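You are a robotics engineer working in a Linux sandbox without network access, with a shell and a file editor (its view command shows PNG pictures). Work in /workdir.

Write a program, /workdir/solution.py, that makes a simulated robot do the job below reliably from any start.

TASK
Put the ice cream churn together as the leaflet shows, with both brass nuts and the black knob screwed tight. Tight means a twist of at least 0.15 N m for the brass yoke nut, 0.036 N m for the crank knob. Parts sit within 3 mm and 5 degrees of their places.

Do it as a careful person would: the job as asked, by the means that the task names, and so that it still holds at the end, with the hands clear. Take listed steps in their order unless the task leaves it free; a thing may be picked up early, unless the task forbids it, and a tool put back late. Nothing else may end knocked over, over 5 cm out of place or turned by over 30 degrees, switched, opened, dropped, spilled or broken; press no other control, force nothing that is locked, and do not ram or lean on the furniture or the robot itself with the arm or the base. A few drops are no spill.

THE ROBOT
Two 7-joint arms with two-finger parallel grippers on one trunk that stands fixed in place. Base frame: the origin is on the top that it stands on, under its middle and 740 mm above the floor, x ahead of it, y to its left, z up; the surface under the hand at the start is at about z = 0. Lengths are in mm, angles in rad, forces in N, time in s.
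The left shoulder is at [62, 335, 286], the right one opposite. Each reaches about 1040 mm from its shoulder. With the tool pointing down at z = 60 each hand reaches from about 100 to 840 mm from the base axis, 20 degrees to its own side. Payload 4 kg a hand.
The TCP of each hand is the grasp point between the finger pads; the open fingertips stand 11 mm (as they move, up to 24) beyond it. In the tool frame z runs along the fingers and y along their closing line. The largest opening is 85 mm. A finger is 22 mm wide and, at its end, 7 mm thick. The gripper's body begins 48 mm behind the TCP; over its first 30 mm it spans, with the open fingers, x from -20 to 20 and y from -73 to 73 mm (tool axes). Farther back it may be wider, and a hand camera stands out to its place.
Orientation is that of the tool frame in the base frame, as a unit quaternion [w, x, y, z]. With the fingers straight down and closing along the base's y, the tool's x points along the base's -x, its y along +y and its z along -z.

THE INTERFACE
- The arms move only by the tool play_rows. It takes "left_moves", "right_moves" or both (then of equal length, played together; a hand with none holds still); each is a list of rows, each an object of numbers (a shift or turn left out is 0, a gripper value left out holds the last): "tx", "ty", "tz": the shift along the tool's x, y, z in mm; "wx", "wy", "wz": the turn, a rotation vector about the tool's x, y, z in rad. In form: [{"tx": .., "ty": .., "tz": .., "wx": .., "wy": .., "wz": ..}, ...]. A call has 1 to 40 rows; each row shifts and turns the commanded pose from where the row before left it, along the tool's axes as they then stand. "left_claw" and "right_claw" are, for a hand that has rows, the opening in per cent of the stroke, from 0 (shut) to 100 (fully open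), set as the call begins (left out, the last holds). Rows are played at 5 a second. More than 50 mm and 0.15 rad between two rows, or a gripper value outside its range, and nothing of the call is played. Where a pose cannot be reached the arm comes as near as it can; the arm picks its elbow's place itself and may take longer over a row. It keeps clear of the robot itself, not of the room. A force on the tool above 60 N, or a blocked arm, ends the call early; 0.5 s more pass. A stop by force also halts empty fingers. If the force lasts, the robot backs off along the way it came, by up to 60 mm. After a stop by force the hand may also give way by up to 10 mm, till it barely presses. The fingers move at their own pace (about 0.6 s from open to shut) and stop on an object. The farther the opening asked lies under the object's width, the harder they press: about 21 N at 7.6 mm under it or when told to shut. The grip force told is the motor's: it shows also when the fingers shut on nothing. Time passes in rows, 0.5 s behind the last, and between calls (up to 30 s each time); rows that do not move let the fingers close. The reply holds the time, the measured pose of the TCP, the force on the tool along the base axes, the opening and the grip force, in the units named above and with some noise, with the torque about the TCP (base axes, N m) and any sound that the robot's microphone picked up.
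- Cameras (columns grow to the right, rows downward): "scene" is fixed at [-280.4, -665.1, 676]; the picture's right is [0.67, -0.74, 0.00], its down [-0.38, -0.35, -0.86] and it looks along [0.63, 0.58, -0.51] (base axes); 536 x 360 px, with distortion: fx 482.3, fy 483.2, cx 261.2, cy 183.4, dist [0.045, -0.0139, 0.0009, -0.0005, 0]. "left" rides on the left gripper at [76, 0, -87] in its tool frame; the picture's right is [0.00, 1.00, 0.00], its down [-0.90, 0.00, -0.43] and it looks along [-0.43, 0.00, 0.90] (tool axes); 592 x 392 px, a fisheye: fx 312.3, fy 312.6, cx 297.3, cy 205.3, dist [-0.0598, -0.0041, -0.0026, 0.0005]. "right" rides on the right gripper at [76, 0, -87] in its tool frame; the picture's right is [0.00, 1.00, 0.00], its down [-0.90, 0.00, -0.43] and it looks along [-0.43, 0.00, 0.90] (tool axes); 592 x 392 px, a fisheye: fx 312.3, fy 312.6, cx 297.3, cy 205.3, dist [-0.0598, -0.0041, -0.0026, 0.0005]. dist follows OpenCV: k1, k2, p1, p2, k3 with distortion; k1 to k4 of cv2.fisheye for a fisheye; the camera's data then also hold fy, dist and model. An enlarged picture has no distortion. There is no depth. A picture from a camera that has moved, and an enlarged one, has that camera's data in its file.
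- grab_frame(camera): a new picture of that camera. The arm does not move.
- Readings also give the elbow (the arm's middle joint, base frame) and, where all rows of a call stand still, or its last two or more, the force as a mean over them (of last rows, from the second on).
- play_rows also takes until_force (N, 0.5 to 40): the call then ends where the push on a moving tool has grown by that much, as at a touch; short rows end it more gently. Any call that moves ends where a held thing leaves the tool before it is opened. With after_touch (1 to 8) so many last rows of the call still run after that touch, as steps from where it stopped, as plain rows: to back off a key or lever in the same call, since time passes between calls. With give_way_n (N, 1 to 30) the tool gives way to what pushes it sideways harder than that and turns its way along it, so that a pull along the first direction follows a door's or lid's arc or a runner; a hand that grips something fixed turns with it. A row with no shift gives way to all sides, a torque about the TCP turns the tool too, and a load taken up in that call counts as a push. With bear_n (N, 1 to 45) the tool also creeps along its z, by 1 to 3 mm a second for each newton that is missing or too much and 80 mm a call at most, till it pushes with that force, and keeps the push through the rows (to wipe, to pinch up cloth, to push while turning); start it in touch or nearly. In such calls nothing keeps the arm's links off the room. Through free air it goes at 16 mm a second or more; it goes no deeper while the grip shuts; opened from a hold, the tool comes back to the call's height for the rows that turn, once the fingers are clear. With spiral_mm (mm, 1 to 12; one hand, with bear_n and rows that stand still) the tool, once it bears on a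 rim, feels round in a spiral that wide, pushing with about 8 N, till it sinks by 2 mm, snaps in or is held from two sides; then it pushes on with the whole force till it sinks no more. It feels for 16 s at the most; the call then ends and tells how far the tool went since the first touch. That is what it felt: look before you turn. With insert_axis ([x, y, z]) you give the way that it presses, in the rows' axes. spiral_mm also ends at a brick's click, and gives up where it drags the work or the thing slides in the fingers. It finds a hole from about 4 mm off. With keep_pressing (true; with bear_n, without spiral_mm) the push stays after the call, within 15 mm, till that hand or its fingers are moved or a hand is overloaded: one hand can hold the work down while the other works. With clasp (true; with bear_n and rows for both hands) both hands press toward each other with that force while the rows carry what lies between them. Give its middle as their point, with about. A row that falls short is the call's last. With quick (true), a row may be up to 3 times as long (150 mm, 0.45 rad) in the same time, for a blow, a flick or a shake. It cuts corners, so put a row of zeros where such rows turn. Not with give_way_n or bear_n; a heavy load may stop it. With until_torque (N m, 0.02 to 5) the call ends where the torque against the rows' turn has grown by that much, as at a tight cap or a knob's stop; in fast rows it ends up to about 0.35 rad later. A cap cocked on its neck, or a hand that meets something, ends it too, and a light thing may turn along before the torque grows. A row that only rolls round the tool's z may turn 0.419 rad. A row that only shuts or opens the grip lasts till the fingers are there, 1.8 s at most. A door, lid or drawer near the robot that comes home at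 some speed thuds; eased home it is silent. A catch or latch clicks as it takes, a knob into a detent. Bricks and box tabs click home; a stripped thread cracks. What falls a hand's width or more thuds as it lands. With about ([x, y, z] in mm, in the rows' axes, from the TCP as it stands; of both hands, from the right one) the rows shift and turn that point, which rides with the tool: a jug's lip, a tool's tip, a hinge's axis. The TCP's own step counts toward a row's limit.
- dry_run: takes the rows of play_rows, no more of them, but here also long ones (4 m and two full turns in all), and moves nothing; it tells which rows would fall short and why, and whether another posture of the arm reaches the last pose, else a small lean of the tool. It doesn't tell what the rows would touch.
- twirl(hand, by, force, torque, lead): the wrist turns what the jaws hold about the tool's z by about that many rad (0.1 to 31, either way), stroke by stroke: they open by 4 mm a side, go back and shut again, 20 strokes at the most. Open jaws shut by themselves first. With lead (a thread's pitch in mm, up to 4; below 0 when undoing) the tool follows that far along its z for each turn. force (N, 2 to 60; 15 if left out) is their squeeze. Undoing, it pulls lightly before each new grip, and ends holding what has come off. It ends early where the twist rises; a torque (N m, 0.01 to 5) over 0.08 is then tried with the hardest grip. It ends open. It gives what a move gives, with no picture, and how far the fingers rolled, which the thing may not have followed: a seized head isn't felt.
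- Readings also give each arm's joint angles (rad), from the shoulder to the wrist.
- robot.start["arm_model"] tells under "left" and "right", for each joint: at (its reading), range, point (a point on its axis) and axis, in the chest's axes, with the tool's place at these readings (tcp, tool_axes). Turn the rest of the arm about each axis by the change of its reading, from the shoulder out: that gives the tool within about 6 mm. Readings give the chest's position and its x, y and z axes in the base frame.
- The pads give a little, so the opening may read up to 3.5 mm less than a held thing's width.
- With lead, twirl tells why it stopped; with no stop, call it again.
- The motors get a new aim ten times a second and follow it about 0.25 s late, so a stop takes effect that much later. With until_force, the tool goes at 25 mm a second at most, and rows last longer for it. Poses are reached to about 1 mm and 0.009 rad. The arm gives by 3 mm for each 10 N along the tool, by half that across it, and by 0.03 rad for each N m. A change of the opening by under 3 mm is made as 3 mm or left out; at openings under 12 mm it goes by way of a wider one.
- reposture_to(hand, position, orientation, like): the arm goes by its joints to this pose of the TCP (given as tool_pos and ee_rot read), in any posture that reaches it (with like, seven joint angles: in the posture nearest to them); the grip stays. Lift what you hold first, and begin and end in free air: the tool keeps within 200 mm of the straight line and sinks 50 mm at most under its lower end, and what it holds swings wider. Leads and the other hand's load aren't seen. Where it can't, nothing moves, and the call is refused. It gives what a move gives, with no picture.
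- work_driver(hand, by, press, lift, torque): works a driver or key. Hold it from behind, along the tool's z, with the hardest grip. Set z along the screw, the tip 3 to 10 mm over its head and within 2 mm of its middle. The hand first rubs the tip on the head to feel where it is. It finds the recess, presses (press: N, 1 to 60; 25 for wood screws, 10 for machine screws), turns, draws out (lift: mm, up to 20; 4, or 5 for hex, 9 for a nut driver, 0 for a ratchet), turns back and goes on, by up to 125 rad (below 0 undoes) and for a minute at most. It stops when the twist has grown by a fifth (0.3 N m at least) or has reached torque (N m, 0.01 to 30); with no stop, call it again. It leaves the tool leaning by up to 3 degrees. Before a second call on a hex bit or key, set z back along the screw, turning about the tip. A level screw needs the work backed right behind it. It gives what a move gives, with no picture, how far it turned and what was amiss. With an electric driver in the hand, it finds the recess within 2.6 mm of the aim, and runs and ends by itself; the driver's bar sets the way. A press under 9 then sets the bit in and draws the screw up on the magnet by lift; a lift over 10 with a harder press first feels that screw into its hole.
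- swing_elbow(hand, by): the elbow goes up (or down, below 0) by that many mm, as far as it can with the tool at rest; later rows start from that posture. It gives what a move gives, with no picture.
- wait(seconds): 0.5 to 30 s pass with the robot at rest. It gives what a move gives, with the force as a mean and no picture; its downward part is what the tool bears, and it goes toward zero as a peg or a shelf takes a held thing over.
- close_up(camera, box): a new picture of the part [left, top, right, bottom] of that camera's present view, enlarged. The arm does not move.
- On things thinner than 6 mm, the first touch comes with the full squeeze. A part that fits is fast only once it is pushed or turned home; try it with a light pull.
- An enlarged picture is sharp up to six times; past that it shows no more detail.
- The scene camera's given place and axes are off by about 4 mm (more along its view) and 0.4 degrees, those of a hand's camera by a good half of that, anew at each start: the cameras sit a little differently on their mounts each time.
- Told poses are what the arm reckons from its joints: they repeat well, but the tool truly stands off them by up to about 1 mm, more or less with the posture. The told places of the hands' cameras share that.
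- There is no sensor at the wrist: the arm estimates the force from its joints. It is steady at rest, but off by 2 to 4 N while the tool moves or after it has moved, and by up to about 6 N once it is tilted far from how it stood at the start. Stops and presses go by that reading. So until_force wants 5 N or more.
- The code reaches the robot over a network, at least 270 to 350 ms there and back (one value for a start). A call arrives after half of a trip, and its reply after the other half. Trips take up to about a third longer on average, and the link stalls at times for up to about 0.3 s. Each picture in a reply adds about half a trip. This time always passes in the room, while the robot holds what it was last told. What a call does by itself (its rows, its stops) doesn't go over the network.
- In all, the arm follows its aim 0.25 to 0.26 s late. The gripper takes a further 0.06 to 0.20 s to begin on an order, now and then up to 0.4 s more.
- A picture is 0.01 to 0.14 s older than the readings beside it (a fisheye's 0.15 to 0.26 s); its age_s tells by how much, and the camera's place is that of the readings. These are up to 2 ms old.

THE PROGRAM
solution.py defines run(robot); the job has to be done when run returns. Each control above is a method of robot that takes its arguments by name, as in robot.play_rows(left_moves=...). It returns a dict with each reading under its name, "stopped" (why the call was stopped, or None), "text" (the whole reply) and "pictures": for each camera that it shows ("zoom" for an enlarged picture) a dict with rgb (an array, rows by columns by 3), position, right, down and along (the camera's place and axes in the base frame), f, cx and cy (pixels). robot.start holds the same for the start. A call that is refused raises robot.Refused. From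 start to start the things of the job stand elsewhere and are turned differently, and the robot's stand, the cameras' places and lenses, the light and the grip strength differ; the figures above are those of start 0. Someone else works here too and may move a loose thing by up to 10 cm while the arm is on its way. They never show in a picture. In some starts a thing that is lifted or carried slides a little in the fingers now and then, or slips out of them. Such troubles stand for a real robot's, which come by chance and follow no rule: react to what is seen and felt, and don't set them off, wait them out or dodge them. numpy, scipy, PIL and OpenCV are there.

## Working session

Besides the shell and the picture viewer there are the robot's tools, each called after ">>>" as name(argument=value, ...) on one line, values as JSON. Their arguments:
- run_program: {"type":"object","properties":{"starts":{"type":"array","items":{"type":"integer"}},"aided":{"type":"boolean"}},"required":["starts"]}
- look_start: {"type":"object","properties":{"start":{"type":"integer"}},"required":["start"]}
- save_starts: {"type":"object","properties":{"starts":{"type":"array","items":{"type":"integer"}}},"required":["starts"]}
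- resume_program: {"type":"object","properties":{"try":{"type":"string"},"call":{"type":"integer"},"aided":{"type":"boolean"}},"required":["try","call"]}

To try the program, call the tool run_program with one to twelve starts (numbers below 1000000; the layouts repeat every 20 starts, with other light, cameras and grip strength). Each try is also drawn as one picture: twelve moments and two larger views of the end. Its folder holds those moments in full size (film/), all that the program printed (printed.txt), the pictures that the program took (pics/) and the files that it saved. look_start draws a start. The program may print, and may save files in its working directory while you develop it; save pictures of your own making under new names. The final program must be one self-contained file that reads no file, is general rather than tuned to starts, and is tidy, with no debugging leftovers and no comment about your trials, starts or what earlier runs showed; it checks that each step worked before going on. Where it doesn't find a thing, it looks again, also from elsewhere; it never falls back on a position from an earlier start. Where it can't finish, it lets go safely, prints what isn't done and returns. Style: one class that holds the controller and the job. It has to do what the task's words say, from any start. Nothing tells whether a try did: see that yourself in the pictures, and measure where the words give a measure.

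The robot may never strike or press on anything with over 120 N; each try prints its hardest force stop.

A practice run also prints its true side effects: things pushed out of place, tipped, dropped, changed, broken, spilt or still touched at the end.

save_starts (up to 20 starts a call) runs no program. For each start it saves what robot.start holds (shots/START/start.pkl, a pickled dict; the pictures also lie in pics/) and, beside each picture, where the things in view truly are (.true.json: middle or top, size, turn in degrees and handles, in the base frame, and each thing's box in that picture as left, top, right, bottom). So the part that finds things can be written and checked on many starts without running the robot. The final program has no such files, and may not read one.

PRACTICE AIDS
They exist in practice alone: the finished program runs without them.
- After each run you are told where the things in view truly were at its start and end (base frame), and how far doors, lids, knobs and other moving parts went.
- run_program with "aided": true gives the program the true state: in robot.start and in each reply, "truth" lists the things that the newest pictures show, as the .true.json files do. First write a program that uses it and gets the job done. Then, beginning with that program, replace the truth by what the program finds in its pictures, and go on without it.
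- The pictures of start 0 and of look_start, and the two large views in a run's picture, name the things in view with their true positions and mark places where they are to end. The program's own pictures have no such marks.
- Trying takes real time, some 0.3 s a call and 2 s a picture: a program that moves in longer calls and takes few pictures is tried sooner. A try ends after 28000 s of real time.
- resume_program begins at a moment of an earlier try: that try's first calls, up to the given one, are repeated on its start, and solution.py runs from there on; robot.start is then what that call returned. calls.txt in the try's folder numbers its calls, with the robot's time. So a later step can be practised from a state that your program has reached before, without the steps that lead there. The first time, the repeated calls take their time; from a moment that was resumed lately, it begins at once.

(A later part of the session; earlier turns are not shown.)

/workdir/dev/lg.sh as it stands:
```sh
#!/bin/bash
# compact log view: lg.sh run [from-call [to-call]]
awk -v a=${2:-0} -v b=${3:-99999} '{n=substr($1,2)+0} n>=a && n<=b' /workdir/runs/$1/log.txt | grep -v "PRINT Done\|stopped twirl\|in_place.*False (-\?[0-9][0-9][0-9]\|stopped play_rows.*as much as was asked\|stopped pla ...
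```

```bash
cd /workdir; W=220 dev/lg.sh 028_start1 | grep -v "search\|contrast\|locate " | sed -n 1,75p
```

```text
[0 0s] STEP 1 set_up ()
[0 0s] set_up
[0 0s]  clear_hands
[6 16s]  survey
[69 86s]  take_stock -> gone ['pail', 'leaflet']
[105 157s]  wound right [-1.3 -0.3 -2.2  1.7 -0.2  1.2 -0. ]
[110 164s]  wound right [-1.5 -0.2 -2.5  1.7 -0.1  1.2  1.4]
[112 165s]  take_stock -> gone ['leaflet', 'basket', 'first board', 'second board', 'yoke', 'can', 'dasher', 'cover', 'crank', 'knob', 'first nut', 'second nut']
[112 165s] STEP 2 mount ('can',)
[115 202s]  reposture right [-1.9  0.3 -1.5  1.5  0.3  1.6 -0.1] like [-0.8  0.  -0.   1.5 -0.   1.5  0.2]
[116 207s]  reposture -> True [-0.8  0.  -0.1  1.5  0.   1.6  0.2]
[134 231s]  measure -> can (309.9,269.8,9.0 l0.1 h3) 0.62 err[-0.2  0.7  0. ] t0 y20.0
[134 231s] in_place -> can False (28.3,-278.6,9.0 l0.1 h-150)
[134 231s] pick can
[137 239s]  reach left (309.8,269.6,147.3 l179.9 h-96) pitch 0 direct True open 74 w 58 [-0.5  0.2 -0.8  2.3  0.3  0.7  1.1]
[142 246s] pick -> True w 58.0 ag 0.84
[142 246s] insert can
[146 256s]  reach left (211.4,7.6,267.3 l180.0 h-96) [-1.1 -0.5 -1.7  1.8 -0.5  1.3  1.1]
[153 263s]  sight_seat -> (211.6,8.1,14.0 l0.0 h154) [211.6   8.1  14. ] [('0.67', '(211.6,8.1,-0.3 l0.0 h154)')]
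[155 264s]  look_in_hand -> change 1.6 score 0.85 first 0.84 (212.1,6.6,165.4 l0.3 h5) err[-0.9  0.9 -0.6] t0 y20.0 w 58.0
[158 275s]  let_go can (211.3,8.5,13.7 l0.1 h4) F [-2.3, -0.2, 1.9]
[170 298s]  wound left [-1.6 -0.2 -2.5  1.8 -0.1  1.2  2.2]
[176 305s]  wound left [-1.3 -0.3 -2.2  1.8 -0.2  1.2  0.8]
[179 306s]  measure -> can (211.1,8.5,13.2 l0.0 h3) 0.71 err[-0.8  0.5 -0.8] t0 y18.0
[179 306s] in_place -> can True (0.8,-0.4,13.2 l0.0 h-151)
[179 306s] STEP 3 mount ('dasher',)
[182 313s]  wound left [-2.8 -0.5 -2.1  1.8 -0.8  1.5  2.5]
[195 338s]  wound left [-2.3 -0.3 -2.4  1.7 -0.3  1.2  1.5]
[198 339s]  measure -> dasher (379.0,186.7,13.9 l39.4 h9) 0.48 err[-0.6 -0.5  0.6] t39 y-84.0
[198 339s] in_place -> dasher False (-71.6,-234.2,13.9 l39.4 h-145)
[198 339s] pick dasher
[201 350s]  reach left (464.1,188.0,160.5 l170.6 h-179) pitch -30 direct True open 25 w 8.9 [-2.7 -0.6 -2.8  1.6 -0.2  1.2  3.1]
[206 356s] pick -> True w 8.8 ag 0.62
[206 356s] insert dasher
[210 368s]  reach left (202.5,4.2,301.0 l150.0 h-153) [-1.2 -0.3 -2.6  1.7  0.4  1.3  1.2]
[217 375s]  sight_seat -> (211.6,8.0,18.0 l0.0 h5) [211.6   8.   18. ] [('0.68', '(211.5,7.9,14.0 l0.1 h5)')]
[219 377s]  look_in_hand -> change 1.7 score 0.61 first 0.61 (213.3,9.3,164.3 l0.1 h33) err[0.1 0.3 0.8] t0 y-57.0 w 8.8
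[222 388s]  let_go dasher (211.1,7.0,18.7 l0.1 h35) F [1.0, 1.4, 3.5]
[225 392s]  dry left (row 6: joint 3, 7 at its end; short by 6.0 mm and 0.314 rad; another posture of the arm reaches the last pose)
[235 413s]  wound left [-1.6 -0.2 -2.6  1.8 -0.1  1.1  2.2]
[241 420s]  wound left [-1.4 -0.2 -2.3  1.8 -0.2  1.2  0.7]
[244 422s]  measure -> dasher (210.3,7.7,17.0 l0.0 h34) 0.45 err[-0.7  0.7 -1.5] t0 y-55.0
[244 422s] in_place -> dasher True (1.2,0.7,17.0 l0.0 h-120)
[244 422s] STEP 4 mount ('cover',)
[250 430s]  reach NO PLAN None
[262 440s]  measure -> cover (169.4,300.5,9.0 l0.0 h2) 0.76 err[0.4 1.5 0. ] t0 y-108.0
[262 440s] pick cover
[266 453s]  reach left (195.4,297.7,78.2 l150.0 h174) pitch 30 direct True open 40 w 24 [-0.5  0.8 -1.   2.3  0.6  1.   2.3]
[271 459s] pick -> True w 23.1 ag 0.83
[271 459s] insert cover
[275 467s]  reach left (220.2,7.6,241.9 l150.0 h177) [ 0.2  0.7 -1.1  1.6  0.1  1.4  1.9]
[282 475s]  sight_seat -> (211.4,8.5,116.0 l0.0 h4) [210.3   7.8 183.2] [('0.82', '(211.2,8.4,14.4 l0.1 h4)'), ('0.51', '(209.8,7.1,18.2 l0.3 h36)')]
[284 477s]  look_in_hand -> change 2.2 score 0.85 first 0.84 (210.2,9.0,202.1 l0.4 h3) err[-0.9 -0.   0.1] t0 y-106.0 w 23.1
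[287 486s]  let_go cover (210.6,8.1,116.5 l0.2 h5) F [-3.0, -1.2, 0.0]
[308 519s]  measure -> cover (211.2,7.8,116.4 l0.0 h5) 0.82 err[ 0.2 -0.2  0.4] t0 y-105.0
[308 519s] in_place -> cover True (1.2,-0.3,116.4 l0.0 h-150)
[308 519s] STEP 5 mount ('yoke',)
[329 551s]  measure -> yoke (304.3,-290.0,5.8 l3.3 h2) 0.75 err[-0.7  0.   0.3] t3 y-178.0
[329 551s] pick yoke
[332 564s]  reach right (320.5,-289.6,75.1 l161.7 h-178) pitch 15 direct True open 66 w 49.5 [ 0.5  0.6  0.5  2.1 -0.4  0.9 -2.8]
[337 571s] pick -> True w 49.7 ag 0.84
[337 571s] insert yoke
[338 571s]  dry right (row 3: joint 6, 7 at its end; short by 24.0 mm and 0.035 rad; another posture of the arm reaches the last pose)
[343 589s]  reach right (214.9,5.7,220.3 l165.0 h154) [ 1.   0.3  0.1  1.9 -0.3  1.1  2. ]
[350 596s]  sight_seat -> (211.2,7.1,124.0 l0.0 h155) [210.2   7.2 182.5] [('0.57', '(211.2,7.1,-0.0 l0.0 h155)'), ('0.41', '(209.6,6.7,17.5 l0.3 h31)')]
[352 598s]  look_in_hand -> change 1.8 score 0.84 first 0.83 (210.6,5.9,184.3 l0.8 h-25) err[-1.2 -0.  -0.2] t1 y155.0 w 49.7
[355 606s]  let_go yoke (211.5,8.1,121.9 l0.4 h-25) F [-0.4, -0.7, -2.4]
[376 633s]  measure -> yoke (211.7,8.4,122.1 l0.0 h-25) 0.70 err[-0.3  0.4 -0.4] t0 y156.0
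[376 633s] in_place -> yoke True (0.2,-1.1,122.1 l0.0 h180)
[376 633s] STEP 6 tighten ('first nut',)
[385 648s]  wound right [ 2.1 -0.2  0.9  2.2  0.2  1.1  1.9]
[394 661s]  measure -> first nut (183.2,-133.5,9.0 l0.0 h0) 0.67 err[-0.8  0.5 -0.5] t0 y-19.0
[394 661s] in_place -> first nut False (-27.3,141.3,9.0 l0.0 h-157)
[394 661s] pick first nut
[397 668s]  reposture right [ 1.5 -0.9  1.   1.6  0.8  2.  -0.8] like [-0.8  0.  -0.   1.5 -0.   1.5  0.2]
```

```bash
cd /workdir; grep "search pail" runs/028_start*/log.txt | cut -c1-150; W=230 dev/lg.sh 028_start17 | grep -v "search\|contrast\|locate \|twirl" | awk '/STEP 9/{f=1} f' | head -60
```

```text
runs/028_start1/log.txt:[69 86s r51]   search pail (209.1,8.8,-0.1 l0.1 h153) 0.85 err[-2.9  1.7 -0.1] ttilt0 tyaw-161.0
runs/028_start11/log.txt:[70 90s r55]   search pail (330.0,46.5,0.3 l0.2 h3) 0.85 err[-0.  -2.3  0.3] ttilt0 tyaw-178.0
runs/028_start17/log.txt:[70 86s r57]   search pail (304.6,135.6,1.2 l0.1 h173) 0.95 err[-0.3  0.7  1.2] ttilt0 tyaw173.0
runs/028_start3/log.txt:[71 98s r57]   search pail (320.2,135.2,-0.1 l0.1 h12) 0.70 err[-1.8  3.  -0.1] ttilt0 tyaw12.0
runs/028_start6/log.txt:[70 92s r59]   search pail (356.8,65.0,2.0 l0.1 h3) 0.80 err[ 3.7 -0.   2. ] ttilt0 tyaw-177.0
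runs/028_start8/log.txt:[69 93s r57]   search pail (160.8,54.1,-0.4 l0.0 h80) 0.85 err[ 0.8 -0.9 -0.4] ttilt0 tyaw84.0
[715 1413s] STEP 9 mount ('crank',)
[734 1433s]  measure -> crank (437.7,-75.5,15.8 l13.9 h-13) 0.64 err[-1.3 -0.5 -0.3] t13 y-13.0
[734 1433s] pick crank
[737 1446s]  reach left (452.3,-75.7,74.4 l166.1 h167) pitch 0 direct True open 40 w 23.6 [ 0.7  1.  -0.1  1.1 -0.1  1.2  2.7]
[742 1452s] pick -> True w 23.9 ag 0.64
[742 1452s] insert crank
[746 1460s]  reach left (305.6,134.9,228.4 l180.0 h172) [ 0.6  0.1 -0.1  2.   0.   1.   2.6]
[753 1468s]  sight_seat -> (304.7,135.1,159.0 l0.0 h80) [304.7 135.1 159. ] [('0.66', '(304.5,134.8,18.9 l0.1 h80)')]
[755 1470s]  look_in_hand -> change 3.3 score 0.62 first 0.54 (306.3,133.8,203.2 l3.5 h-9) err[-0.8 -0.6  0.1] t1 y-9.0 w 23.9
[758 1476s]  let_go crank (304.5,135.3,160.1 l0.2 h-10) F [1.1, -3.1, -0.5]
[779 1508s]  measure -> crank (304.2,135.2,161.5 l4.6 h-10) 0.67 err[-0.4 -0.2  0.3] t5 y-10.0
[779 1508s] in_place -> crank True (0.8,-0.3,161.5 l4.6 h177)
[779 1508s] STEP 10 tighten ('knob',)
[797 1529s]  measure -> knob (382.0,62.8,13.5 l91.6 h159) 0.49 err[-0.6  0.3  0.1] t100 y48.0
[797 1529s] in_place -> knob False (-85.9,61.6,13.5 l91.6 h-14)
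[797 1529s] pick knob
[800 1541s]  reach left (383.1,15.0,57.3 l148.4 h-89) pitch 60 direct False open 42 w 25.6 [1.  1.  0.  1.3 0.3 1.3 0.4]
[805 1548s] pick -> False w 25.7 ag 0.57
[805 1548s] set_down
[809 1564s]  reach left (392.3,328.3,63.1 l120.0 h-146) [-0.4  1.2 -0.3  1.3 -0.1  1.6  2.8]
[811 1565s]  look_in_hand -> change 3.3 score 0.75 first 0.73 (380.9,320.6,35.0 l6.4 h-149) err[-0.4 -0.4  0.4] t8 y-138.0 w 25.7
[814 1570s]  let_go knob (379.3,319.9,10.0 l0.3 h-150) F [1.4, -5.3, 0.2]
[817 1573s]  dry left (row 1: joint 6 at its end; short by 47.0 mm and 0.0 rad; another posture of the arm reaches the last pose)
[818 1573s]  dry left (row 1: joint 6 at its end; short by 47.0 mm and 0.0 rad; another posture of the arm reaches the last pose)
[819 1573s]  dry left (row 1: joint 6 at its end; short by 140.0 mm and 0.0 rad; no clear posture reaches the last pose from here; it does with the tool turned by [-0.087, -0.052, 0.244] rad about the base axes)
[820 1573s]  dry left (row 1: joint 6 at its end; short by 69.0 mm and 0.017 rad; another posture of the arm reaches the last pose)
[821 1573s]  dry left (row 1: joint 6 at its end; short by 47.0 mm and 0.0 rad; another posture of the arm reaches the last pose)
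[822 1573s]  dry left (row 1: joint 6 at its end; short by 140.0 mm and 0.0 rad; no clear posture reaches the last pose from here; it does with the tool turned by [-0.087, -0.052, 0.244] rad about the base axes)
[823 1573s]  dry left (row 1: joint 6 at its end; short by 47.0 mm and 0.0 rad; another posture of the arm reaches the last pose)
[824 1573s]  dry left (row 1: joint 6 at its end; short by 47.0 mm and 0.0 rad; another posture of the arm reaches the last pose)
[825 1573s]  dry left (row 1: joint 6 at its end; short by 140.0 mm and 0.0 rad; no clear posture reaches the last pose from here; it does with the tool turned by [-0.087, -0.052, 0.244] rad about the base axes)
[826 1573s]  dry left (row 1: joint 6 at its end; short by 69.0 mm and 0.017 rad; another posture of the arm reaches the last pose)
[827 1573s]  dry left (row 1: joint 6 at its end; short by 10.0 mm and 0.035 rad; another posture of the arm reaches the last pose)
[828 1573s]  dry left (row 1: joint 6 at its end; short by 140.0 mm and 0.0 rad; no clear posture reaches the last pose from here; it does with the tool turned by [-0.087, -0.052, 0.244] rad about the base axes)
[828 1573s]  reach NO PLAN None
[829 1573s]  dry left (row 1: joint 6 at its end; short by 10.0 mm and 0.035 rad; another posture of the arm reaches the last pose)
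[830 1573s]  dry left (row 1: joint 6 at its end; short by 69.0 mm and 0.017 rad; another posture of the arm reaches the last pose)
[831 1573s]  dry left (row 1: joint 6 at its end; short by 140.0 mm and 0.0 rad; no clear posture reaches the last pose from here; it does with the tool turned by [-0.087, -0.052, 0.244] rad about the base axes)
[832 1573s]  dry left (row 1: joint 6 at its end; short by 10.0 mm and 0.035 rad; another posture of the arm reaches the last pose)
[833 1573s]  dry left (row 1: joint 6 at its end; short by 69.0 mm and 0.017 rad; another posture of the arm reaches the last pose)
[834 1573s]  dry left (row 1: joint 6 at its end; short by 140.0 mm and 0.0 rad; no clear posture reaches the last pose from here; it does with the tool turned by [-0.087, -0.052, 0.244] rad about the base axes)
[835 1573s]  dry left (row 1: joint 6 at its end; short by 69.0 mm and 0.017 rad; another posture of the arm reaches the last pose)
[836 1573s]  dry left (row 1: joint 6 at its end; short by 10.0 mm and 0.035 rad; another posture of the arm reaches the last pose)
[837 1573s]  dry left (row 1: joint 6 at its end; short by 140.0 mm and 0.0 rad; no clear posture reaches the last pose from here; it does with the tool turned by [-0.087, -0.052, 0.244] rad about the base axes)
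[838 1573s]  dry left (row 1: joint 6 at its end; short by 10.0 mm and 0.035 rad; another posture of the arm reaches the last pose)
[839 1573s]  dry left (row 1: joint 6 at its end; short by 69.0 mm and 0.017 rad; another posture of the arm reaches the last pose)
[840 1573s]  dry left (row 1: joint 6 at its end; short by 140.0 mm and 0.0 rad; no clear posture reaches the last pose from here; it does with the tool turned by [-0.087, -0.052, 0.244] rad about the base axes)
[840 1573s]  reach NO PLAN None
[841 1573s]  dry left (row 1: joint 6 at its end; short by 10.0 mm and 0.035 rad; another posture of the arm reaches the last pose)
[842 1573s]  dry left (row 1: joint 6 at its end; short by 69.0 mm and 0.017 rad; another posture of the arm reaches the last pose)
[843 1573s]  dry left (row 1: joint 6 at its end; short by 140.0 mm and 0.0 rad; no clear posture reaches the last pose from here; it does with the tool turned by [-0.087, -0.052, 0.244] rad about the base axes)
[844 1573s]  dry left (row 1: joint 6 at its end; short by 10.0 mm and 0.035 rad; another posture of the arm reaches the last pose)
[845 1573s]  dry left (row 1: joint 6 at its end; short by 69.0 mm and 0.017 rad; another posture of the arm reaches the last pose)
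[846 1573s]  dry left (row 1: joint 6 at its end; short by 140.0 mm and 0.0 rad; no clear posture reaches the last pose from here; it does with the tool turned by [-0.087, -0.052, 0.244] rad about the base axes)
[847 1573s]  dry left (row 1: joint 6 at its end; short by 47.0 mm and 0.0 rad; another posture of the arm reaches the last pose)
[848 1573s]  dry left (row 1: joint 6 at its end; short by 69.0 mm and 0.017 rad; another posture of the arm reaches the last pose)
[849 1573s]  dry left (row 1: joint 6 at its end; short by 140.0 mm and 0.0 rad; no clear posture reaches the last pose from here; it does with the tool turned by [-0.087, -0.052, 0.244] rad about the base axes)
[850 1573s]  dry left (row 1: joint 6 at its end; short by 10.0 mm and 0.035 rad; another posture of the arm reaches the last pose)
[851 1573s]  dry left (row 1: joint 6 at its end; short by 69.0 mm and 0.017 rad; another posture of the arm reaches the last pose)
[852 1573s]  dry left (row 1: joint 6 at its end; short by 140.0 mm and 0.0 rad; no clear posture reaches the last pose from here; it does with the tool turned by [-0.087, -0.052, 0.244] rad about the base axes)
```

```bash
cd /workdir; W=210 dev/lg.sh 028_start11 | grep -v "contrast\|locate \|twirl\|wound" | awk '/STEP 5/{f=1} f' | head -100
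```

```text
[361 603s] STEP 5 mount ('yoke',)
[382 637s]  measure -> yoke (424.7,-237.2,5.5 l3.1 h162) 0.72 err[-0.4 -0.5  0. ] t3 y-19.0
[382 637s] in_place -> yoke False (81.7,-289.1,5.5 l3.1 h159)
[382 637s] pick yoke
[385 649s]  reach right (428.3,-238.4,75.5 l176.9 h-18) pitch 0 direct True open 66 w 49.5 [ 0.   0.6 -0.2  2.   0.2  0.6 -0.7]
[390 656s] pick -> True w 49.1 ag 0.77
[390 656s] insert yoke
[392 658s]  stopped play_rows stopped in row 5 (right hand): the held thing left the tool; 
[393 659s]  !! insert the yoke slipped out of the fingers
[393 659s] PRINT Setback: the yoke slipped out of the fingers.
[393 659s]  survey
[457 739s]   search yoke (427.5,-227.6,6.2 l3.2 h159) 0.88 err[ 0.5 -0.9  0.6] t3 y-21.0
[457 739s]  take_stock -> gone ['yoke']
[478 782s]  measure -> yoke (427.5,-227.0,5.5 l3.1 h159) 0.67 err[ 0.4 -0.4 -0.1] t3 y-21.0
[478 782s] in_place -> yoke False (84.6,-279.4,5.5 l3.1 h157)
[478 782s] pick yoke
[481 794s]  reach right (431.0,-228.4,75.4 l176.9 h-21) pitch 0 direct True open 66 w 49.5 [-0.1  0.6 -0.4  2.   0.3  0.7 -0.9]
[486 801s] pick -> True w 49.1 ag 0.72
[486 801s] insert yoke
[490 810s]  reach right (331.5,48.7,219.1 l180.0 h2) [ 0.5  0.5 -0.7  1.6  0.4  1.2 -1.2]
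[497 817s]  sight_seat -> (330.6,48.9,124.0 l0.0 h3) [331.1  49.1 184.1] [('0.75', '(330.6,48.9,0.8 l0.1 h3)'), ('0.44', '(331.3,49.1,19.1 l0.1 h61)')]
[499 819s]  look_in_hand -> change 3.0 score 0.73 first 0.68 (333.0,48.4,185.3 l0.8 h-177) err[-0.2  0.4  0.8] t0 y2.0 w 49.1
[502 827s]  let_go yoke (331.0,49.2,125.3 l0.3 h-177) F [0.4, 0.2, -2.1]
[523 850s]  measure -> yoke (331.6,49.2,125.5 l0.0 h-177) 0.63 err[0.6 0.2 1. ] t0 y3.0
[523 850s] in_place -> yoke True (0.6,0.2,125.5 l0.0 h-179)
[523 850s] STEP 6 tighten ('first nut',)
[541 874s]  measure -> first nut (281.7,-210.3,9.0 l0.0 h-2) 0.47 err[ 0.7 -0.3 -0.5] t0 y-145.0
[541 874s] in_place -> first nut False (-61.3,-256.8,9.0 l0.0 h-5)
[541 874s] pick first nut
[544 887s]  reach right (293.5,-203.8,69.5 l165.0 h-151) pitch 15 direct True open 43 w 27.2 [-0.3  1.2 -1.5  2.1  1.   1.4  1.9]
[549 894s] pick -> True w 26.8 ag 0.63
[549 894s] insert first nut
[553 903s]  reach right (247.4,45.3,190.7 l165.0 h-176) [ 0.3  0.9 -1.3  1.6  0.6  1.4  1.5]
[560 910s]  sight_seat -> (243.0,45.8,136.0 l0.0 h3) [243.   45.8 136. ] [('0.56', '(243.0,45.9,0.3 l0.0 h0)')]
[562 912s]  look_in_hand -> change 1.5 score 0.65 first 0.64 (242.0,45.3,165.8 l0.5 h-28) err[0.  0.4 1.3] t1 y-171.0 w 26.8
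[565 918s]  let_go first nut (242.8,45.7,137.6 l0.1 h-27) F [-1.2, 0.5, -0.2]
[586 943s]  measure -> first nut (242.9,45.7,137.8 l0.0 h-28) 0.60 err[-0.1 -0.3  1.3] t0 y-166.0
[586 943s] in_place -> first nut True (-88.5,0.0,137.8 l0.0 h-30)
[586 943s] tighten_nut first nut
[586 943s]  spin_down first nut 52
[589 950s]   reach right (242.9,45.7,184.1 l180.0 h-120) [ 0.3  0.9 -1.5  1.8  0.9  1.4  2.2]
[637 1125s]  reach right (242.9,45.7,158.9 l180.0 h-163) [ 0.3  1.  -1.5  1.8  1.   1.4  1.4]
[664 1182s]  measure -> first nut (242.7,46.1,131.8 l0.0 h-29) 0.61 err[0.7 0.1 2.3] t0 y150.0
[664 1182s] in_place -> first nut True (-88.5,-0.1,131.8 l0.0 h-31)
[664 1182s] STEP 7 tighten ('second nut',)
[667 1194s]  reposture right [-1.9  0.4 -1.6  1.5  0.4  1.6 -0.2] like [-0.8  0.  -0.   1.5 -0.   1.5  0.2]
[668 1199s]  reposture -> True [-0.8  0.  -0.1  1.5  0.   1.6  0.2]
[686 1223s]  measure -> second nut (345.8,257.4,9.0 l0.0 h-0) 0.65 err[ 0.8 -0.6 -0.5] t0 y39.0
[686 1223s] in_place -> second nut False (22.6,207.0,9.0 l0.0 h-2)
[686 1223s] pick second nut
[689 1234s]  reach left (345.8,257.4,69.3 l180.0 h-92) pitch 0 direct True open 43 w 27.2 [ 0.   0.4 -0.3  2.3  0.3  0.4  1.1]
[694 1241s] pick -> True w 26.4 ag 0.65
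[694 1241s] insert second nut
[696 1244s]  stopped play_rows stopped in row 7 (left hand): the held thing left the tool; 
[697 1245s]  !! insert the second nut slipped out of the fingers
[697 1245s] PRINT Setback: the second nut slipped out of the fingers.
[697 1245s]  survey
[764 1327s]   search second nut (347.6,268.5,13.4 l20.8 h-2) 0.73 err[1.7 0.4 1.4] t39 y11.0
[764 1327s]  take_stock -> gone ['second nut']
[782 1357s]  measure -> second nut (346.6,267.8,11.5 l19.3 h-2) 0.35 err[ 1.   0.1 -0.5] t39 y11.0
[782 1357s]   search second nut (346.2,264.2,29.9 l175.5 h-180) 0.64 err[ 0.9 -0.7  1.4] t39 y11.0
[782 1357s]  take_stock -> gone ['second nut']
[801 1391s]  measure -> second nut (347.0,264.1,26.0 l180.0 h-179) 0.28 err[ 1.  -0.9 -2.5] t39 y11.0
[801 1391s]   search second nut (348.6,265.0,11.8 l9.0 h-1) 0.71 err[ 1.4 -0.6  0.2] t39 y11.0
[801 1391s]  take_stock -> gone ['second nut']
[820 1423s]  measure -> second nut (347.2,264.6,9.0 l0.0 h-1) 0.30 err[ 1.2 -0.4 -2.5] t39 y11.0
[820 1423s]   search second nut (346.9,263.8,30.5 l176.1 h180) 0.61 err[ 1.2 -0.7  2.1] t39 y11.0
[820 1423s]  take_stock -> gone ['second nut']
[839 1454s]  measure -> second nut (347.0,264.3,31.1 l180.0 h177) 0.28 err[ 1.  -0.7  2.6] t39 y11.0
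[839 1454s]   search second nut (348.4,265.2,12.5 l8.3 h-1) 0.71 err[ 1.3 -0.4  0.9] t39 y11.0
[839 1454s]  take_stock -> gone ['second nut']
[839 1454s]     best agreement 0.44
[839 1454s] PRINT Setback: the second nut is not to be found.
[839 1454s] clear_hands
[842 1463s]  reposture left [ 1.3 -0.   2.   1.6  0.   1.5  0.2] like [-0.8  0.   0.   1.5  0.   1.5  0.2]
[843 1469s]  reposture -> True [ 1.2 -0.   2.   1.6  0.   1.5  0.2]
[861 1493s]  measure -> second nut (348.7,266.3,10.3 l10.1 h0) 0.32 err[ 1.7  0.2 -1.3] t39 y11.0
[861 1493s]   search second nut (346.5,264.0,29.1 l174.8 h-180) 0.61 err[ 1.1 -0.6  0.6] t39 y11.0
[861 1493s]  take_stock -> gone ['second nut']
[880 1524s]  measure -> second nut (347.1,264.2,31.4 l180.0 h179) 0.27 err[ 1.1 -0.8  2.9] t39 y11.0
[880 1524s]   search second nut (348.5,265.2,12.7 l8.8 h-1) 0.71 err[ 1.3 -0.5  1.1] t39 y11.0
[880 1524s]  take_stock -> gone ['second nut']
[899 1556s]  measure -> second nut (347.2,264.5,9.0 l0.0 h-1) 0.29 err[ 1.2 -0.5 -2.5] t39 y11.0
[899 1556s]   search second nut (346.7,264.3,30.4 l177.5 h-180) 0.60 err[ 1.  -0.8  2. ] t39 y11.0
[899 1556s]  take_stock -> gone ['second nut']
[918 1588s]  measure -> second nut (346.9,264.3,31.0 l180.0 h180) 0.28 err[ 0.9 -0.7  2.5] t39 y11.0
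[918 1588s]   search second nut (348.4,264.5,12.2 l8.1 h-1) 0.71 err[ 1.2 -0.7  0.6] t39 y11.0
[918 1588s]  take_stock -> gone ['second nut']
[918 1588s]     best agreement 0.44
[918 1588s] PRINT Setback: the second nut is not to be found.
[937 1621s]  measure -> second nut (347.1,264.4,9.0 l0.0 h-0) 0.30 err[ 1.1 -0.6 -2.5] t39 y11.0
[937 1621s]   search second nut (346.4,263.9,30.3 l176.0 h-180) 0.60 err[ 1.  -0.9  1.8] t39 y11.0
[937 1621s]  take_stock -> gone ['second nut']
[956 1653s]  measure -> second nut (346.0,263.9,27.2 l173.6 h178) 0.28 err[ 0.9 -0.6 -1.2] t39 y11.0
[956 1653s]   search second nut (348.8,263.9,12.1 l10.4 h-0) 0.71 err[ 1.3 -0.7  0.5] t39 y11.0
[956 1653s]  take_stock -> gone ['second nut']
[975 1685s]  measure -> second nut (349.0,264.0,10.6 l12.1 h-1) 0.33 err[ 1.2 -0.6 -1.1] t39 y11.0
[975 1685s]   search second nut (344.7,262.6,7.9 l20.3 h-0) 0.66 err[ 1.2 -0.9 -4.1] t39 y11.0
[975 1685s]  take_stock -> gone ['second nut']
[994 1708s]  measure -> second nut (342.1,260.6,13.7 l39.2 h-3) 0.73 err[ 0.3 -1.1  0.3] t39 y11.0
```

```bash
cd /workdir; W=230 dev/lg.sh 028_start11 994 | grep -v "contrast\|locate \|twirl\|wound" | awk '/ dry /{n++; if(n>8) next} {print}' | head -50; grep -n "REACH\|!!" -B2 -A6 runs/028_start8/log.txt | cut -c1-330 | head -40
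```

```text
[994 1708s]  measure -> second nut (342.1,260.6,13.7 l39.2 h-3) 0.73 err[ 0.3 -1.1  0.3] t39 y11.0
[994 1708s] in_place -> second nut False (21.0,211.1,13.7 l39.2 h-6)
[994 1708s] pick second nut
[997 1721s]  reach left (373.9,285.8,63.5 l140.8 h-141) pitch 0 direct True open 43 w 27.2 [ 2.3 -1.2  2.   1.8  0.6  1.3  1.9]
[1002 1727s] pick -> True w 26.4 ag 0.60
[1002 1727s] insert second nut
[1003 1727s]  dry left (row 7: joint 1 at its end; short by 24.0 mm and 0.0 rad; another posture of the arm reaches the last pose)
[1004 1727s]  dry left (row 13: joint 1, 7 at its end; short by 10.0 mm and 0.209 rad; another posture of the arm reaches the last pose)
[1005 1727s]  dry left (row 9: joint 1 at its end; short by 24.0 mm and 0.0 rad; another posture of the arm reaches the last pose)
[1006 1727s]  dry left (row 7: joint 6, 7 at its end; short by 8.0 mm and 0.14 rad; another posture of the arm reaches the last pose)
[1007 1727s]  dry left (row 7: joint 1 at its end; short by 24.0 mm and 0.0 rad; another posture of the arm reaches the last pose)
[1008 1727s]  dry left (row 13: joint 1, 7 at its end; short by 10.0 mm and 0.209 rad; another posture of the arm reaches the last pose)
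[1010 1734s]  reposture left [ 2.2 -0.8  1.6  1.5  0.1  1.8  1.8] like [ 0.3  0.4 -0.6  1.2  0.2  1.6  2.4]
[1011 1734s]   REFUSED reposture_to it found no way there; nothing moved
[1011 1734s]  reposture -> False [ 2.2 -0.8  1.6  1.5  0.1  1.8  1.8]
[1012 1734s]  dry left (row 9: joint 1 at its end; short by 24.0 mm and 0.0 rad; another posture of the arm reaches the last pose)
[1013 1734s]  dry left (row 7: joint 6, 7 at its end; short by 13.0 mm and 0.209 rad; another posture of the arm reaches the last pose)
[1014 1734s]  reposture left [ 2.2 -0.8  1.6  1.5  0.1  1.8  1.8] like [ 1.   0.4  0.6  1.2 -0.2  1.6 -0.3]
[1015 1743s]  reposture -> True [ 1.   0.4  0.6  1.3 -0.2  1.6 -0.4]
[1018 1748s]  reach left (418.7,52.8,193.2 l180.0 h-8) [ 1.   0.5  0.5  1.7 -0.2  1.1 -0.3]
[1025 1755s]  sight_seat -> (418.7,51.9,136.0 l0.0 h3) [418.7  51.9 136. ] [('0.60', '(418.7,51.9,0.0 l0.0 h0)')]
[1027 1757s]  look_in_hand -> change 1.7 score 0.72 first 0.71 (420.9,53.0,163.5 l0.8 h138) err[ 0.9 -0.8  1. ] t1 y156.0 w 26.4
[1030 1763s]  let_go second nut (418.8,52.0,136.0 l0.1 h137) F [-0.8, -1.1, 1.4]
[1050 1791s]  measure -> second nut (418.7,51.6,137.0 l0.0 h137) 0.64 err[ 0.7 -0.4  0.5] t0 y155.0
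[1050 1791s] in_place -> second nut True (88.2,0.2,137.0 l0.0 h135)
[1050 1791s] tighten_nut second nut
[1050 1791s]  spin_down second nut 52
[1054 1796s]   reposture left [ 0.8  0.3  0.2  1.3 -0.1  1.5  1. ] like [-0.   0.6 -1.3  1.3 -2.6 -1.7 -2.2]
[1055 1809s]   reposture -> True [ 0.   0.6 -1.2  1.2 -2.6 -1.7 -2.2]
[1058 1814s]   reach left (418.7,51.6,183.3 l180.0 h-120) [ 0.   0.7 -1.1  1.6 -2.4 -1.2 -2.3]
[1106 1990s]  reach left (418.7,51.6,158.6 l180.0 h-163) [ 0.3  0.6 -0.6  1.7 -2.8 -1.  -1.3]
[1131 2045s]  measure -> second nut (418.9,52.0,130.8 l0.0 h136) 0.67 err[-0.1  0.1  1.3] t0 y128.0
[1131 2045s] in_place -> second nut True (88.3,0.1,130.8 l0.0 h134)
[1131 2045s] STEP 8 tighten ('first nut',)
[1149 2069s]  measure -> first nut (243.0,45.9,130.5 l0.0 h-29) 0.67 err[ 0.  -0.1  1. ] t0 y150.0
[1149 2069s] in_place -> first nut True (-88.2,0.1,130.5 l0.0 h-32)
[1149 2069s] tighten_nut first nut
[1152 2078s]  reach left (243.0,45.9,158.5 l180.0 h-163) [ 0.5  0.4 -0.7  2.1 -2.8 -0.8 -1.6]
[1177 2128s]  measure -> first nut (242.9,45.7,130.5 l0.0 h-29) 0.67 err[-0.1 -0.3  1. ] t0 y149.0
[1177 2128s] in_place -> first nut True (-88.2,0.1,130.5 l0.0 h-31)
[1177 2128s] STEP 9 mount ('crank',)
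[1196 2152s]  measure -> crank (450.4,-96.8,13.3 l17.1 h-52) 0.75 err[ 0.  -1.1 -0.6] t17 y-52.0
[1196 2152s] pick crank
[1199 2164s]  reach left (468.2,-96.7,71.0 l162.9 h-52) pitch 0 direct True open 40 w 23.6 [ 0.6  1.1 -0.4  0.9 -3.  -1.4 -3.1]
[1204 2170s] pick -> True w 24.1 ag 0.61
[1204 2170s] insert crank
[1224 2170s]  reach NO PLAN None
[1224 2170s]  set_down
[1344 2170s]   reach NO PLAN None
[1349 2170s]   reach NO PLAN None
171-[596 1134s r789]   stopped play_rows stopped in row 1 (right hand): the force on the tool changed by as much as was asked; the commanded pose now lies on the row's line, as far along as the tool go {'until_force': 5}
172-[597 1136s r791]   stopped play_rows stopped in row 3 (right hand): the arm was blocked (hand on something outside); the commanded pose is now the measured one {'bear_n': 6}
173:[598 1140s r793]   REACH ['right hand out of reach, approached as far as the arm can: row 15 (row 15: joint 5, 7 at its end (1 is at the shoulder); short by 0.0 mm and 0.14 rad)']
174:[598 1140s r793]   !! spin_down the right arm stopped short: out of reach
175-[598 1140s r793] PRINT Setback: the right arm stopped short: out of reach.
176-[598 1140s r793] locate second nut
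177-[609 1160s r804]  wound right [-1.3 -0.6 -2.2  1.4  2.7 -1.4 -0.9]
178-[615 1168s r808]  wound right [-1.4 -0.6 -2.3  1.4  2.7 -1.3  0.6]
179-[618 1169s r811]  measure -> second nut (169.1,141.9,136.6 l0.0 h-54) 0.66 err[-0.9 -0.1  1.1] ttilt0 tyaw-70.0
180-[618 1169s r811] in_place -> second nut True (88.3,-0.0,136.6 l0.0 h-137)
```

```bash
cd /workdir; W=230 dev/lg.sh 028_start11 1204 1230 | cut -c1-200 | awk 'NR<5||NR%5==0';  sed -n 160,173p runs/028_start8/log.txt | cut -c1-300; grep -c "arm was blocked" runs/02[5-8]*/log.txt;  grep -h "arm was blocked" runs/02[5-8]*/log.txt | cut -c1-150 | head
```

```text
[1204 2170s] pick -> True w 24.1 ag 0.61
[1204 2170s] insert crank
[1205 2170s]  dry left (row 1: joint 5, 7 at its end; short by 133.0 mm and 0.017 rad; another posture of the arm reaches the last pose)
[1206 2170s]  dry left (row 1: joint 5, 7 at its end; short by 133.0 mm and 0.017 rad; another posture of the arm reaches the last pose)
[1207 2170s]  dry left (row 1: joint 5, 7 at its end; short by 133.0 mm and 0.017 rad; another posture of the arm reaches the last pose)
[1212 2170s]  dry left (row 1: joint 5, 7 at its end; short by 160.0 mm and 0.017 rad; another posture of the arm reaches the last pose)
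[1217 2170s]  dry left (row 1: joint 5, 7 at its end; short by 160.0 mm and 0.017 rad; another posture of the arm reaches the last pose)
[1222 2170s]  dry left (row 1: joint 5, 7 at its end; short by 133.0 mm and 0.017 rad; another posture of the arm reaches the last pose)
[1225 2170s]   dry left (row 1: joint 5, 7 at its end; short by 133.0 mm and 0.017 rad; another posture of the arm reaches the last pose)
[1230 2170s]   dry left (row 1: joint 5, 7 at its end; short by 160.0 mm and 0.017 rad; another posture of the arm reaches the last pose)
[564 1074s r760]  let_go second nut (169.6,142.3,136.2 l0.2 h-52) F [-1.2, -1.6, -0.6]
[566 1076s r761] locate second nut
[585 1105s r775]  measure -> second nut (169.5,142.5,136.5 l0.0 h-52) 0.65 err[-0.5  0.5 -0. ] ttilt0 tyaw-33.0
[585 1105s r775] in_place -> second nut True (88.4,0.1,136.5 l0.0 h-136)
[585 1105s r775] tighten_nut second nut
[585 1105s r775]  spin_down second nut 52
[589 1112s r779]   dry right hand would fall short: row 13, 14, 15, 16 (row 13: the arm would meet the robot's body; short by 0.0 mm and 0.593 rad; another posture of the arm reaches the last pose)
[590 1112s r780]   dry right hand would fall short: row 10, 11, 12, 13, 14, 15, 16, 17, 18, 19, 20, 21, 22, 23, 24 (row 10: joint 6, 7 at its end (1 is at the shoulder); short by 46.0 mm and 0.367 rad; another posture of the arm reaches the last pose)
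[591 1112s r780]   reposture right [-0.8  0.  -0.   1.6  0.   1.5  0.2] like [-1.3 -0.5 -2.2  1.1  2.7 -1.6  2.1]
[592 1127s r785]   reposture -> True [-1.4 -0.5 -2.2  1.1  2.7 -1.7  2.2]
[595 1132s r788]   reach right (169.5,142.5,182.8 l180.0 h-0) [-1.3 -0.7 -2.3  1.5  2.6 -1.2  2.3]
[596 1134s r789]   stopped play_rows stopped in row 1 (right hand): the force on the tool changed by as much as was asked; the commanded pose now lies on the row's line, as far along as the tool go {'until_force': 5}
[597 1136s r791]   stopped play_rows stopped in row 3 (right hand): the arm was blocked (hand on something outside); the commanded pose is now the measured one {'bear_n': 6}
[598 1140s r793]   REACH ['right hand out of reach, approached as far as the arm can: row 15 (row 15: joint 5, 7 at its end (1 is at the shoulder); short by 0.0 mm and 0.14 rad)']
runs/025_start2/log.txt:2
runs/025_start4/log.txt:3
runs/025_start5/log.txt:0
runs/026_start0/log.txt:0
runs/026_start1/log.txt:0
runs/026_start10/log.txt:0
runs/026_start11/log.txt:0
runs/026_start12/log.txt:0
runs/026_start13/log.txt:0
runs/026_start16/log.txt:0
runs/026_start17/log.txt:0
runs/026_start18/log.txt:0
runs/026_start3/log.txt:0
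runs/026_start6/log.txt:0
runs/026_start7/log.txt:0
runs/027_start0/log.txt:0
runs/027_start1/log.txt:0
runs/027_start13/log.txt:0
runs/027_start17/log.txt:0
runs/027_start3/log.txt:0
runs/027_start6/log.txt:0
runs/028_start1/log.txt:0
runs/028_start11/log.txt:0
runs/028_start17/log.txt:0
runs/028_start3/log.txt:0
runs/028_start6/log.txt:0
runs/028_start8/log.txt:1
[531 1006s r601]   stopped play_rows stopped in row 10 (right hand): the arm was blocked (arm near the robot's body); the commanded pose is now the me
[547 1068s r639]   stopped play_rows stopped in row 11 (right hand): the arm was blocked (arm near the robot's body); the commanded pose is now the me
[526 1052s r664]   stopped play_rows stopped in row 9 (right hand): the arm was blocked (hand on something outside); the commanded pose is now the mea
[530 1068s r675]   stopped play_rows stopped in row 11 (right hand): the arm was blocked (hand on something outside); the commanded pose is now the me
[542 1114s r707]   stopped play_rows stopped in row 9 (right hand): the arm was blocked (arm near the robot's body); the commanded pose is now the mea
[597 1136s r791]   stopped play_rows stopped in row 3 (right hand): the arm was blocked (hand on something outside); the commanded pose is now the mea
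```

```bash
cd /workdir; for r in 1 3 6 8 11 17; do echo "== $r"; grep -h "reposture" runs/028_start$r/log.txt | grep -v REFUSED | sed -e 's/^\[[^]]*\] *reposture//' | paste - - | tr -s ' ' | cut -c1-170; done
```

```text
== 1
 right [-1.9 0.3 -1.5 1.5 0.3 1.6 -0.1] like [-0.8 0. -0. 1.5 -0. 1.5 0.2]	 -> True [-0.8 0. -0.1 1.5 0. 1.6 0.2]
 right [ 1.5 -0.9 1. 1.6 0.8 2. -0.8] like [-0.8 0. -0. 1.5 -0. 1.5 0.2]	 -> True [-0.6 0. 0.2 1.6 -0. 1.5 0.3]
 right [-1.8 0.7 -1.9 1.5 0.6 1.8 -0.6] like [-0.8 0. -0. 1.5 -0. 1.5 0.2]	 -> True [-0.9 0. -0.1 1.5 0. 1.6 0.2]
 right [-1.8 0.6 -1.9 1.5 0.6 1.8 -0.5] like [-0.8 0. -0. 1.5 -0. 1.5 0.2]	 -> True [-0.9 0. -0.1 1.5 0. 1.6 0.2]
 left [ 0.1 0. 1. 1.6 -0. 1.6 0.3] like [-0.8 0. 0. 1.5 0. 1.5 0.2]	 -> True [-0.6 0. 0.2 1.6 -0. 1.6 0.3]
 right [-1.8 0.7 -1.9 1.5 0.6 1.8 -0.6] like [-0.8 0. -0. 1.5 -0. 1.5 0.2]	 -> True [-0.9 0. -0.1 1.5 0. 1.5 0.2]
 right [-1.8 0.7 -1.9 1.5 0.6 1.8 -0.6] like [-0.8 0. -0. 1.5 -0. 1.5 0.2]	 -> True [-0.9 0.1 -0.1 1.5 0. 1.6 0.2]
== 3
 left [ 0.6 0.1 1.5 1.6 -0.1 1.6 0.4] like [-0.8 0. 0. 1.5 0. 1.5 0.2]	 -> True [-0.7 0. 0. 1.6 -0. 1.5 0.2]
 right [-0.1 0. 0.7 1.6 -0. 1.5 0.3] like [-0.8 0. -0. 1.5 -0. 1.5 0.2]	 -> True [-0.5 0. 0.2 1.6 -0. 1.5 0.3]
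 left [ 1.1 -0.5 1.3 1.6 0.5 1.7 -0.3] like [-0.8 0. 0. 1.5 0. 1.5 0.2]	 -> True [-0.8 0. -0. 1.5 0. 1.6 0.2]
 right [-1.9 0.3 -1.5 1.5 0.3 1.6 -0.1] like [-0.8 0. -0. 1.5 -0. 1.5 0.2]	 -> True [-0.8 0. -0. 1.6 0. 1.5 0.2]
 left [-1.9 0.4 -1.6 1.5 0.4 1.6 -0.2] like [-0.8 0. 0. 1.5 0. 1.5 0.2]	 -> True [-0.9 0. -0.1 1.5 0. 1.6 0.2]
 left [-1. 0.1 -2. 1.7 0.1 1.5 0.6] like [-0.7 -0.3 -1.1 1.7 2.8 -1.5 -2.5]	 -> False [-1. 0.1 -2. 1.7 0.1 1.5 0.6]
 left [-1. 0.1 -2. 1.7 0.1 1.5 0.6] like [-0.5 0.5 -2. 1.7 -2.7 -1.6 -2.6]	 -> False [-1. 0.1 -2. 1.7 0.1 1.5 0.6]
 left [-1. 0.1 -2. 1.7 0.1 1.5 0.6] like [-0.5 0.5 -2. 1.7 -2.7 -1.6 -2.1]	 -> True [-0.5 0.4 -1.9 1.7 -2.7 -1.6 -2. ]
 right [ 0.4 0. 1.2 1.6 -0. 1.6 0.3] like [-0.8 0. -0. 1.5 -0. 1.5 0.2]	 -> True [-0.6 0. 0.2 1.6 -0. 1.6 0.3]
 left [-1.6 0.9 -2.1 1.5 -2.3 -2. 2.3] like [-0.8 0. 0. 1.5 0. 1.5 0.2]	 -> False [-1.6 0.9 -2.1 1.5 -2.3 -2. 2.3]
== 6
 left [ 0.6 0.1 1.5 1.6 -0.1 1.6 0.4] like [-0.8 0. -0. 1.5 0. 1.6 0.2]	 -> True [-0.7 0. 0.1 1.6 -0. 1.6 0.2]
 left [ 1.1 -0.5 1.3 1.6 0.4 1.7 -0.3] like [-0.8 0. -0. 1.5 0. 1.6 0.2]	 -> True [-0.7 0. 0. 1.5 0. 1.6 0.2]
 right [-1.9 0.2 -1.4 1.5 0.2 1.6 0. ] like [-0.8 0. 0. 1.5 -0. 1.6 0.2]	 -> True [-0.9 0.1 -0.1 1.5 0. 1.6 0.2]
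 left [-0.5 -0.2 -0.5 1.9 0. 1.2 2.6] like [-0.1 1.2 -0.3 0. 0.2 2.5 3. ]	 -> False [-0.5 -0.2 -0.5 1.9 0. 1.2 2.6]
 left [-0.5 -0.2 -0.5 1.9 0. 1.2 2.6] like [-0.1 1.2 -0.3 0. 0.2 2.5 -0.1]	 -> False [-0.5 -0.2 -0.5 1.9 0. 1.2 2.6]
 left [-1.7 0.7 -2. 1.5 -2.4 -1.9 2.5] like [-0.8 0. -0. 1.5 0. 1.6 0.2]	 -> False [-1.7 0.7 -2. 1.5 -2.4 -1.9 2.5]
 right [-1.9 0.3 -1.5 1.5 0.3 1.6 -0.1] like [-0.8 0. 0. 1.5 -0. 1.6 0.2]	 -> True [-0.9 0. -0.1 1.5 0. 1.6 0.2]
 left [-1.6 0.9 -2.1 1.5 -2.3 -2. 2.3] like [-0.8 0. -0. 1.5 0. 1.6 0.2]	 -> False [-1.6 0.9 -2.1 1.5 -2.3 -2. 2.3]
 right [-1.9 0.2 -1.3 1.5 0.2 1.6 0. ] like [-0.8 0. 0. 1.5 -0. 1.6 0.2]	 -> True [-0.9 0. -0.1 1.5 0. 1.6 0.2]
 left [-0. 0.2 -1.1 1.6 -3. -1.5 -2.6] like [-1. -0.3 -1.5 1.6 2.8 -1.5 -2.6]	 -> True [-1.1 -0.4 -1.5 1.6 2.7 -1.6 -2.5]
 left [-2.8 -0.4 -1.5 1.5 2.8 -1.6 -2.4] like [-0.8 0. -0. 1.5 0. 1.6 0.2]	 -> True [-0.8 0. -0.1 1.5 0. 1.6 0.2]
 left [ 1.2 -0.6 1.2 1.6 0.6 1.8 -0.5] like [-0.8 0. -0. 1.5 0. 1.6 0.2]	 -> True [-0.5 0. 0.2 1.6 -0. 1.6 0.3]
 right [-1.9 0.3 -1.5 1.5 0.3 1.6 -0.1] like [-0.8 0. 0. 1.5 -0. 1.6 0.2]	 -> True [-0.9 0. -0.1 1.5 0. 1.5 0.2]
 left [-1.5 0.1 -0.8 1.5 0.1 1.5 0.2] like [-0.8 0. -0. 1.5 0. 1.6 0.2]	 -> True [-0.9 0. -0.2 1.5 0. 1.6 0.2]
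== 8
 right [-1.9 0.4 -1.6 1.5 0.4 1.6 -0.2] like [-0.8 0. 0. 1.5 -0. 1.5 0.2]	 -> True [-0.8 0. -0.1 1.6 0. 1.5 0.2]
 right [-1.9 0.4 -1.7 1.5 0.4 1.7 -0.3] like [-0.8 0. 0. 1.5 -0. 1.5 0.2]	 -> True [-0.8 0. -0.1 1.6 0. 1.5 0.2]
 right [-0.8 0. -0. 1.6 0. 1.5 0.2] like [-1.3 -0.5 -2.2 1.1 2.7 -1.6 2.1]	 -> True [-1.4 -0.5 -2.2 1.1 2.7 -1.7 2.2]
 right [-1.4 -0.5 -2.3 1.1 2.8 -1.7 0.6] like [ 0.7 0.7 -1.5 1.1 0.8 1.8 2.8]	 -> True [ 0.8 0.8 -1.4 1.1 0.8 1.8 2.8]
 right [-1.9 0.4 -1.7 1.5 0.4 1.7 -0.3] like [-0.8 0. 0. 1.5 -0. 1.5 0.2]	 -> True [-0.8 0. -0.1 1.5 0. 1.6 0.2]
 left [-1.8 0.7 -1.9 1.5 0.6 1.8 -0.6] like [-0.8 0. 0. 1.5 0. 1.5 0.2]	 -> True [-0.8 0. -0. 1.5 -0. 1.5 0.2]
== 11
 left [-1.5 0.1 -0.8 1.5 0.1 1.5 0.2] like [-0.8 0. 0. 1.5 0. 1.5 0.2]	 -> True [-0.9 0.1 -0.1 1.5 0. 1.6 0.2]
 left [ 1.2 -0.6 1.2 1.6 0.5 1.7 -0.4] like [-0.8 0. 0. 1.5 0. 1.5 0.2]	 -> True [-0.5 0. 0.3 1.6 -0. 1.5 0.2]
 right [-1.9 0.2 -1.3 1.5 0.2 1.6 0. ] like [-0.8 0. -0. 1.5 -0. 1.5 0.2]	 -> True [-0.9 0. -0.1 1.5 0. 1.6 0.2]
 left [ 0.2 -0.2 0.1 1.9 0. 1.2 3. ] like [-0.1 1.2 0. 0. -0. 2.5 3.1]	 -> False [ 0.2 -0.2 0.1 1.9 0. 1.2 3. ]
 left [ 0.2 -0.2 0.1 1.9 0. 1.2 3. ] like [-0.1 1.2 0. 0. -0. 2.5 -0.1]	 -> False [ 0.2 -0.2 0.1 1.9 0. 1.2 3. ]
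 right [-1.9 0.4 -1.6 1.5 0.4 1.6 -0.2] like [-0.8 0. -0. 1.5 -0. 1.5 0.2]	 -> True [-0.8 0. -0.1 1.5 0. 1.6 0.2]
 left [ 1.3 -0. 2. 1.6 0. 1.5 0.2] like [-0.8 0. 0. 1.5 0. 1.5 0.2]	 -> True [ 1.2 -0. 2. 1.6 0. 1.5 0.2]
 left [ 2.2 -0.8 1.6 1.5 0.1 1.8 1.8] like [ 0.3 0.4 -0.6 1.2 0.2 1.6 2.4]	 -> False [ 2.2 -0.8 1.6 1.5 0.1 1.8 1.8]
 left [ 2.2 -0.8 1.6 1.5 0.1 1.8 1.8] like [ 1. 0.4 0.6 1.2 -0.2 1.6 -0.3]	 -> True [ 1. 0.4 0.6 1.3 -0.2 1.6 -0.4]
 left [ 0.8 0.3 0.2 1.3 -0.1 1.5 1. ] like [-0. 0.6 -1.3 1.3 -2.6 -1.7 -2.2]	 -> True [ 0. 0.6 -1.2 1.2 -2.6 -1.7 -2.2]
== 17
 left [ 0.2 0. 1.1 1.6 -0. 1.6 0.3] like [-0.8 0. -0. 1.5 0. 1.5 0.2]	 -> True [-0.6 0. 0.2 1.6 -0. 1.6 0.3]
 left [ 1.2 -0.5 1.3 1.6 0.5 1.7 -0.4] like [-0.8 0. -0. 1.5 0. 1.5 0.2]	 -> True [-0.5 0. 0.3 1.6 -0. 1.5 0.3]
 right [-1.9 0.3 -1.5 1.5 0.3 1.6 -0.1] like [-0.8 0. 0. 1.5 -0. 1.5 0.2]	 -> True [-0.9 0. -0.1 1.5 0. 1.6 0.2]
 left [-2. -0.3 -2.3 1.4 -0.2 1.5 1.3] like [-0.4 0.5 -1.5 1.5 -2.6 -1.7 -2.2]	 -> True [-0.3 0.5 -1.4 1.4 -2.6 -1.6 -2.1]
 left [-1.6 0.9 -2.1 1.5 -2.3 -2. 2.3] like [-0.8 0. -0. 1.5 0. 1.5 0.2]	 -> True [-0.9 0. -0.1 1.5 0. 1.6 0.2]
```

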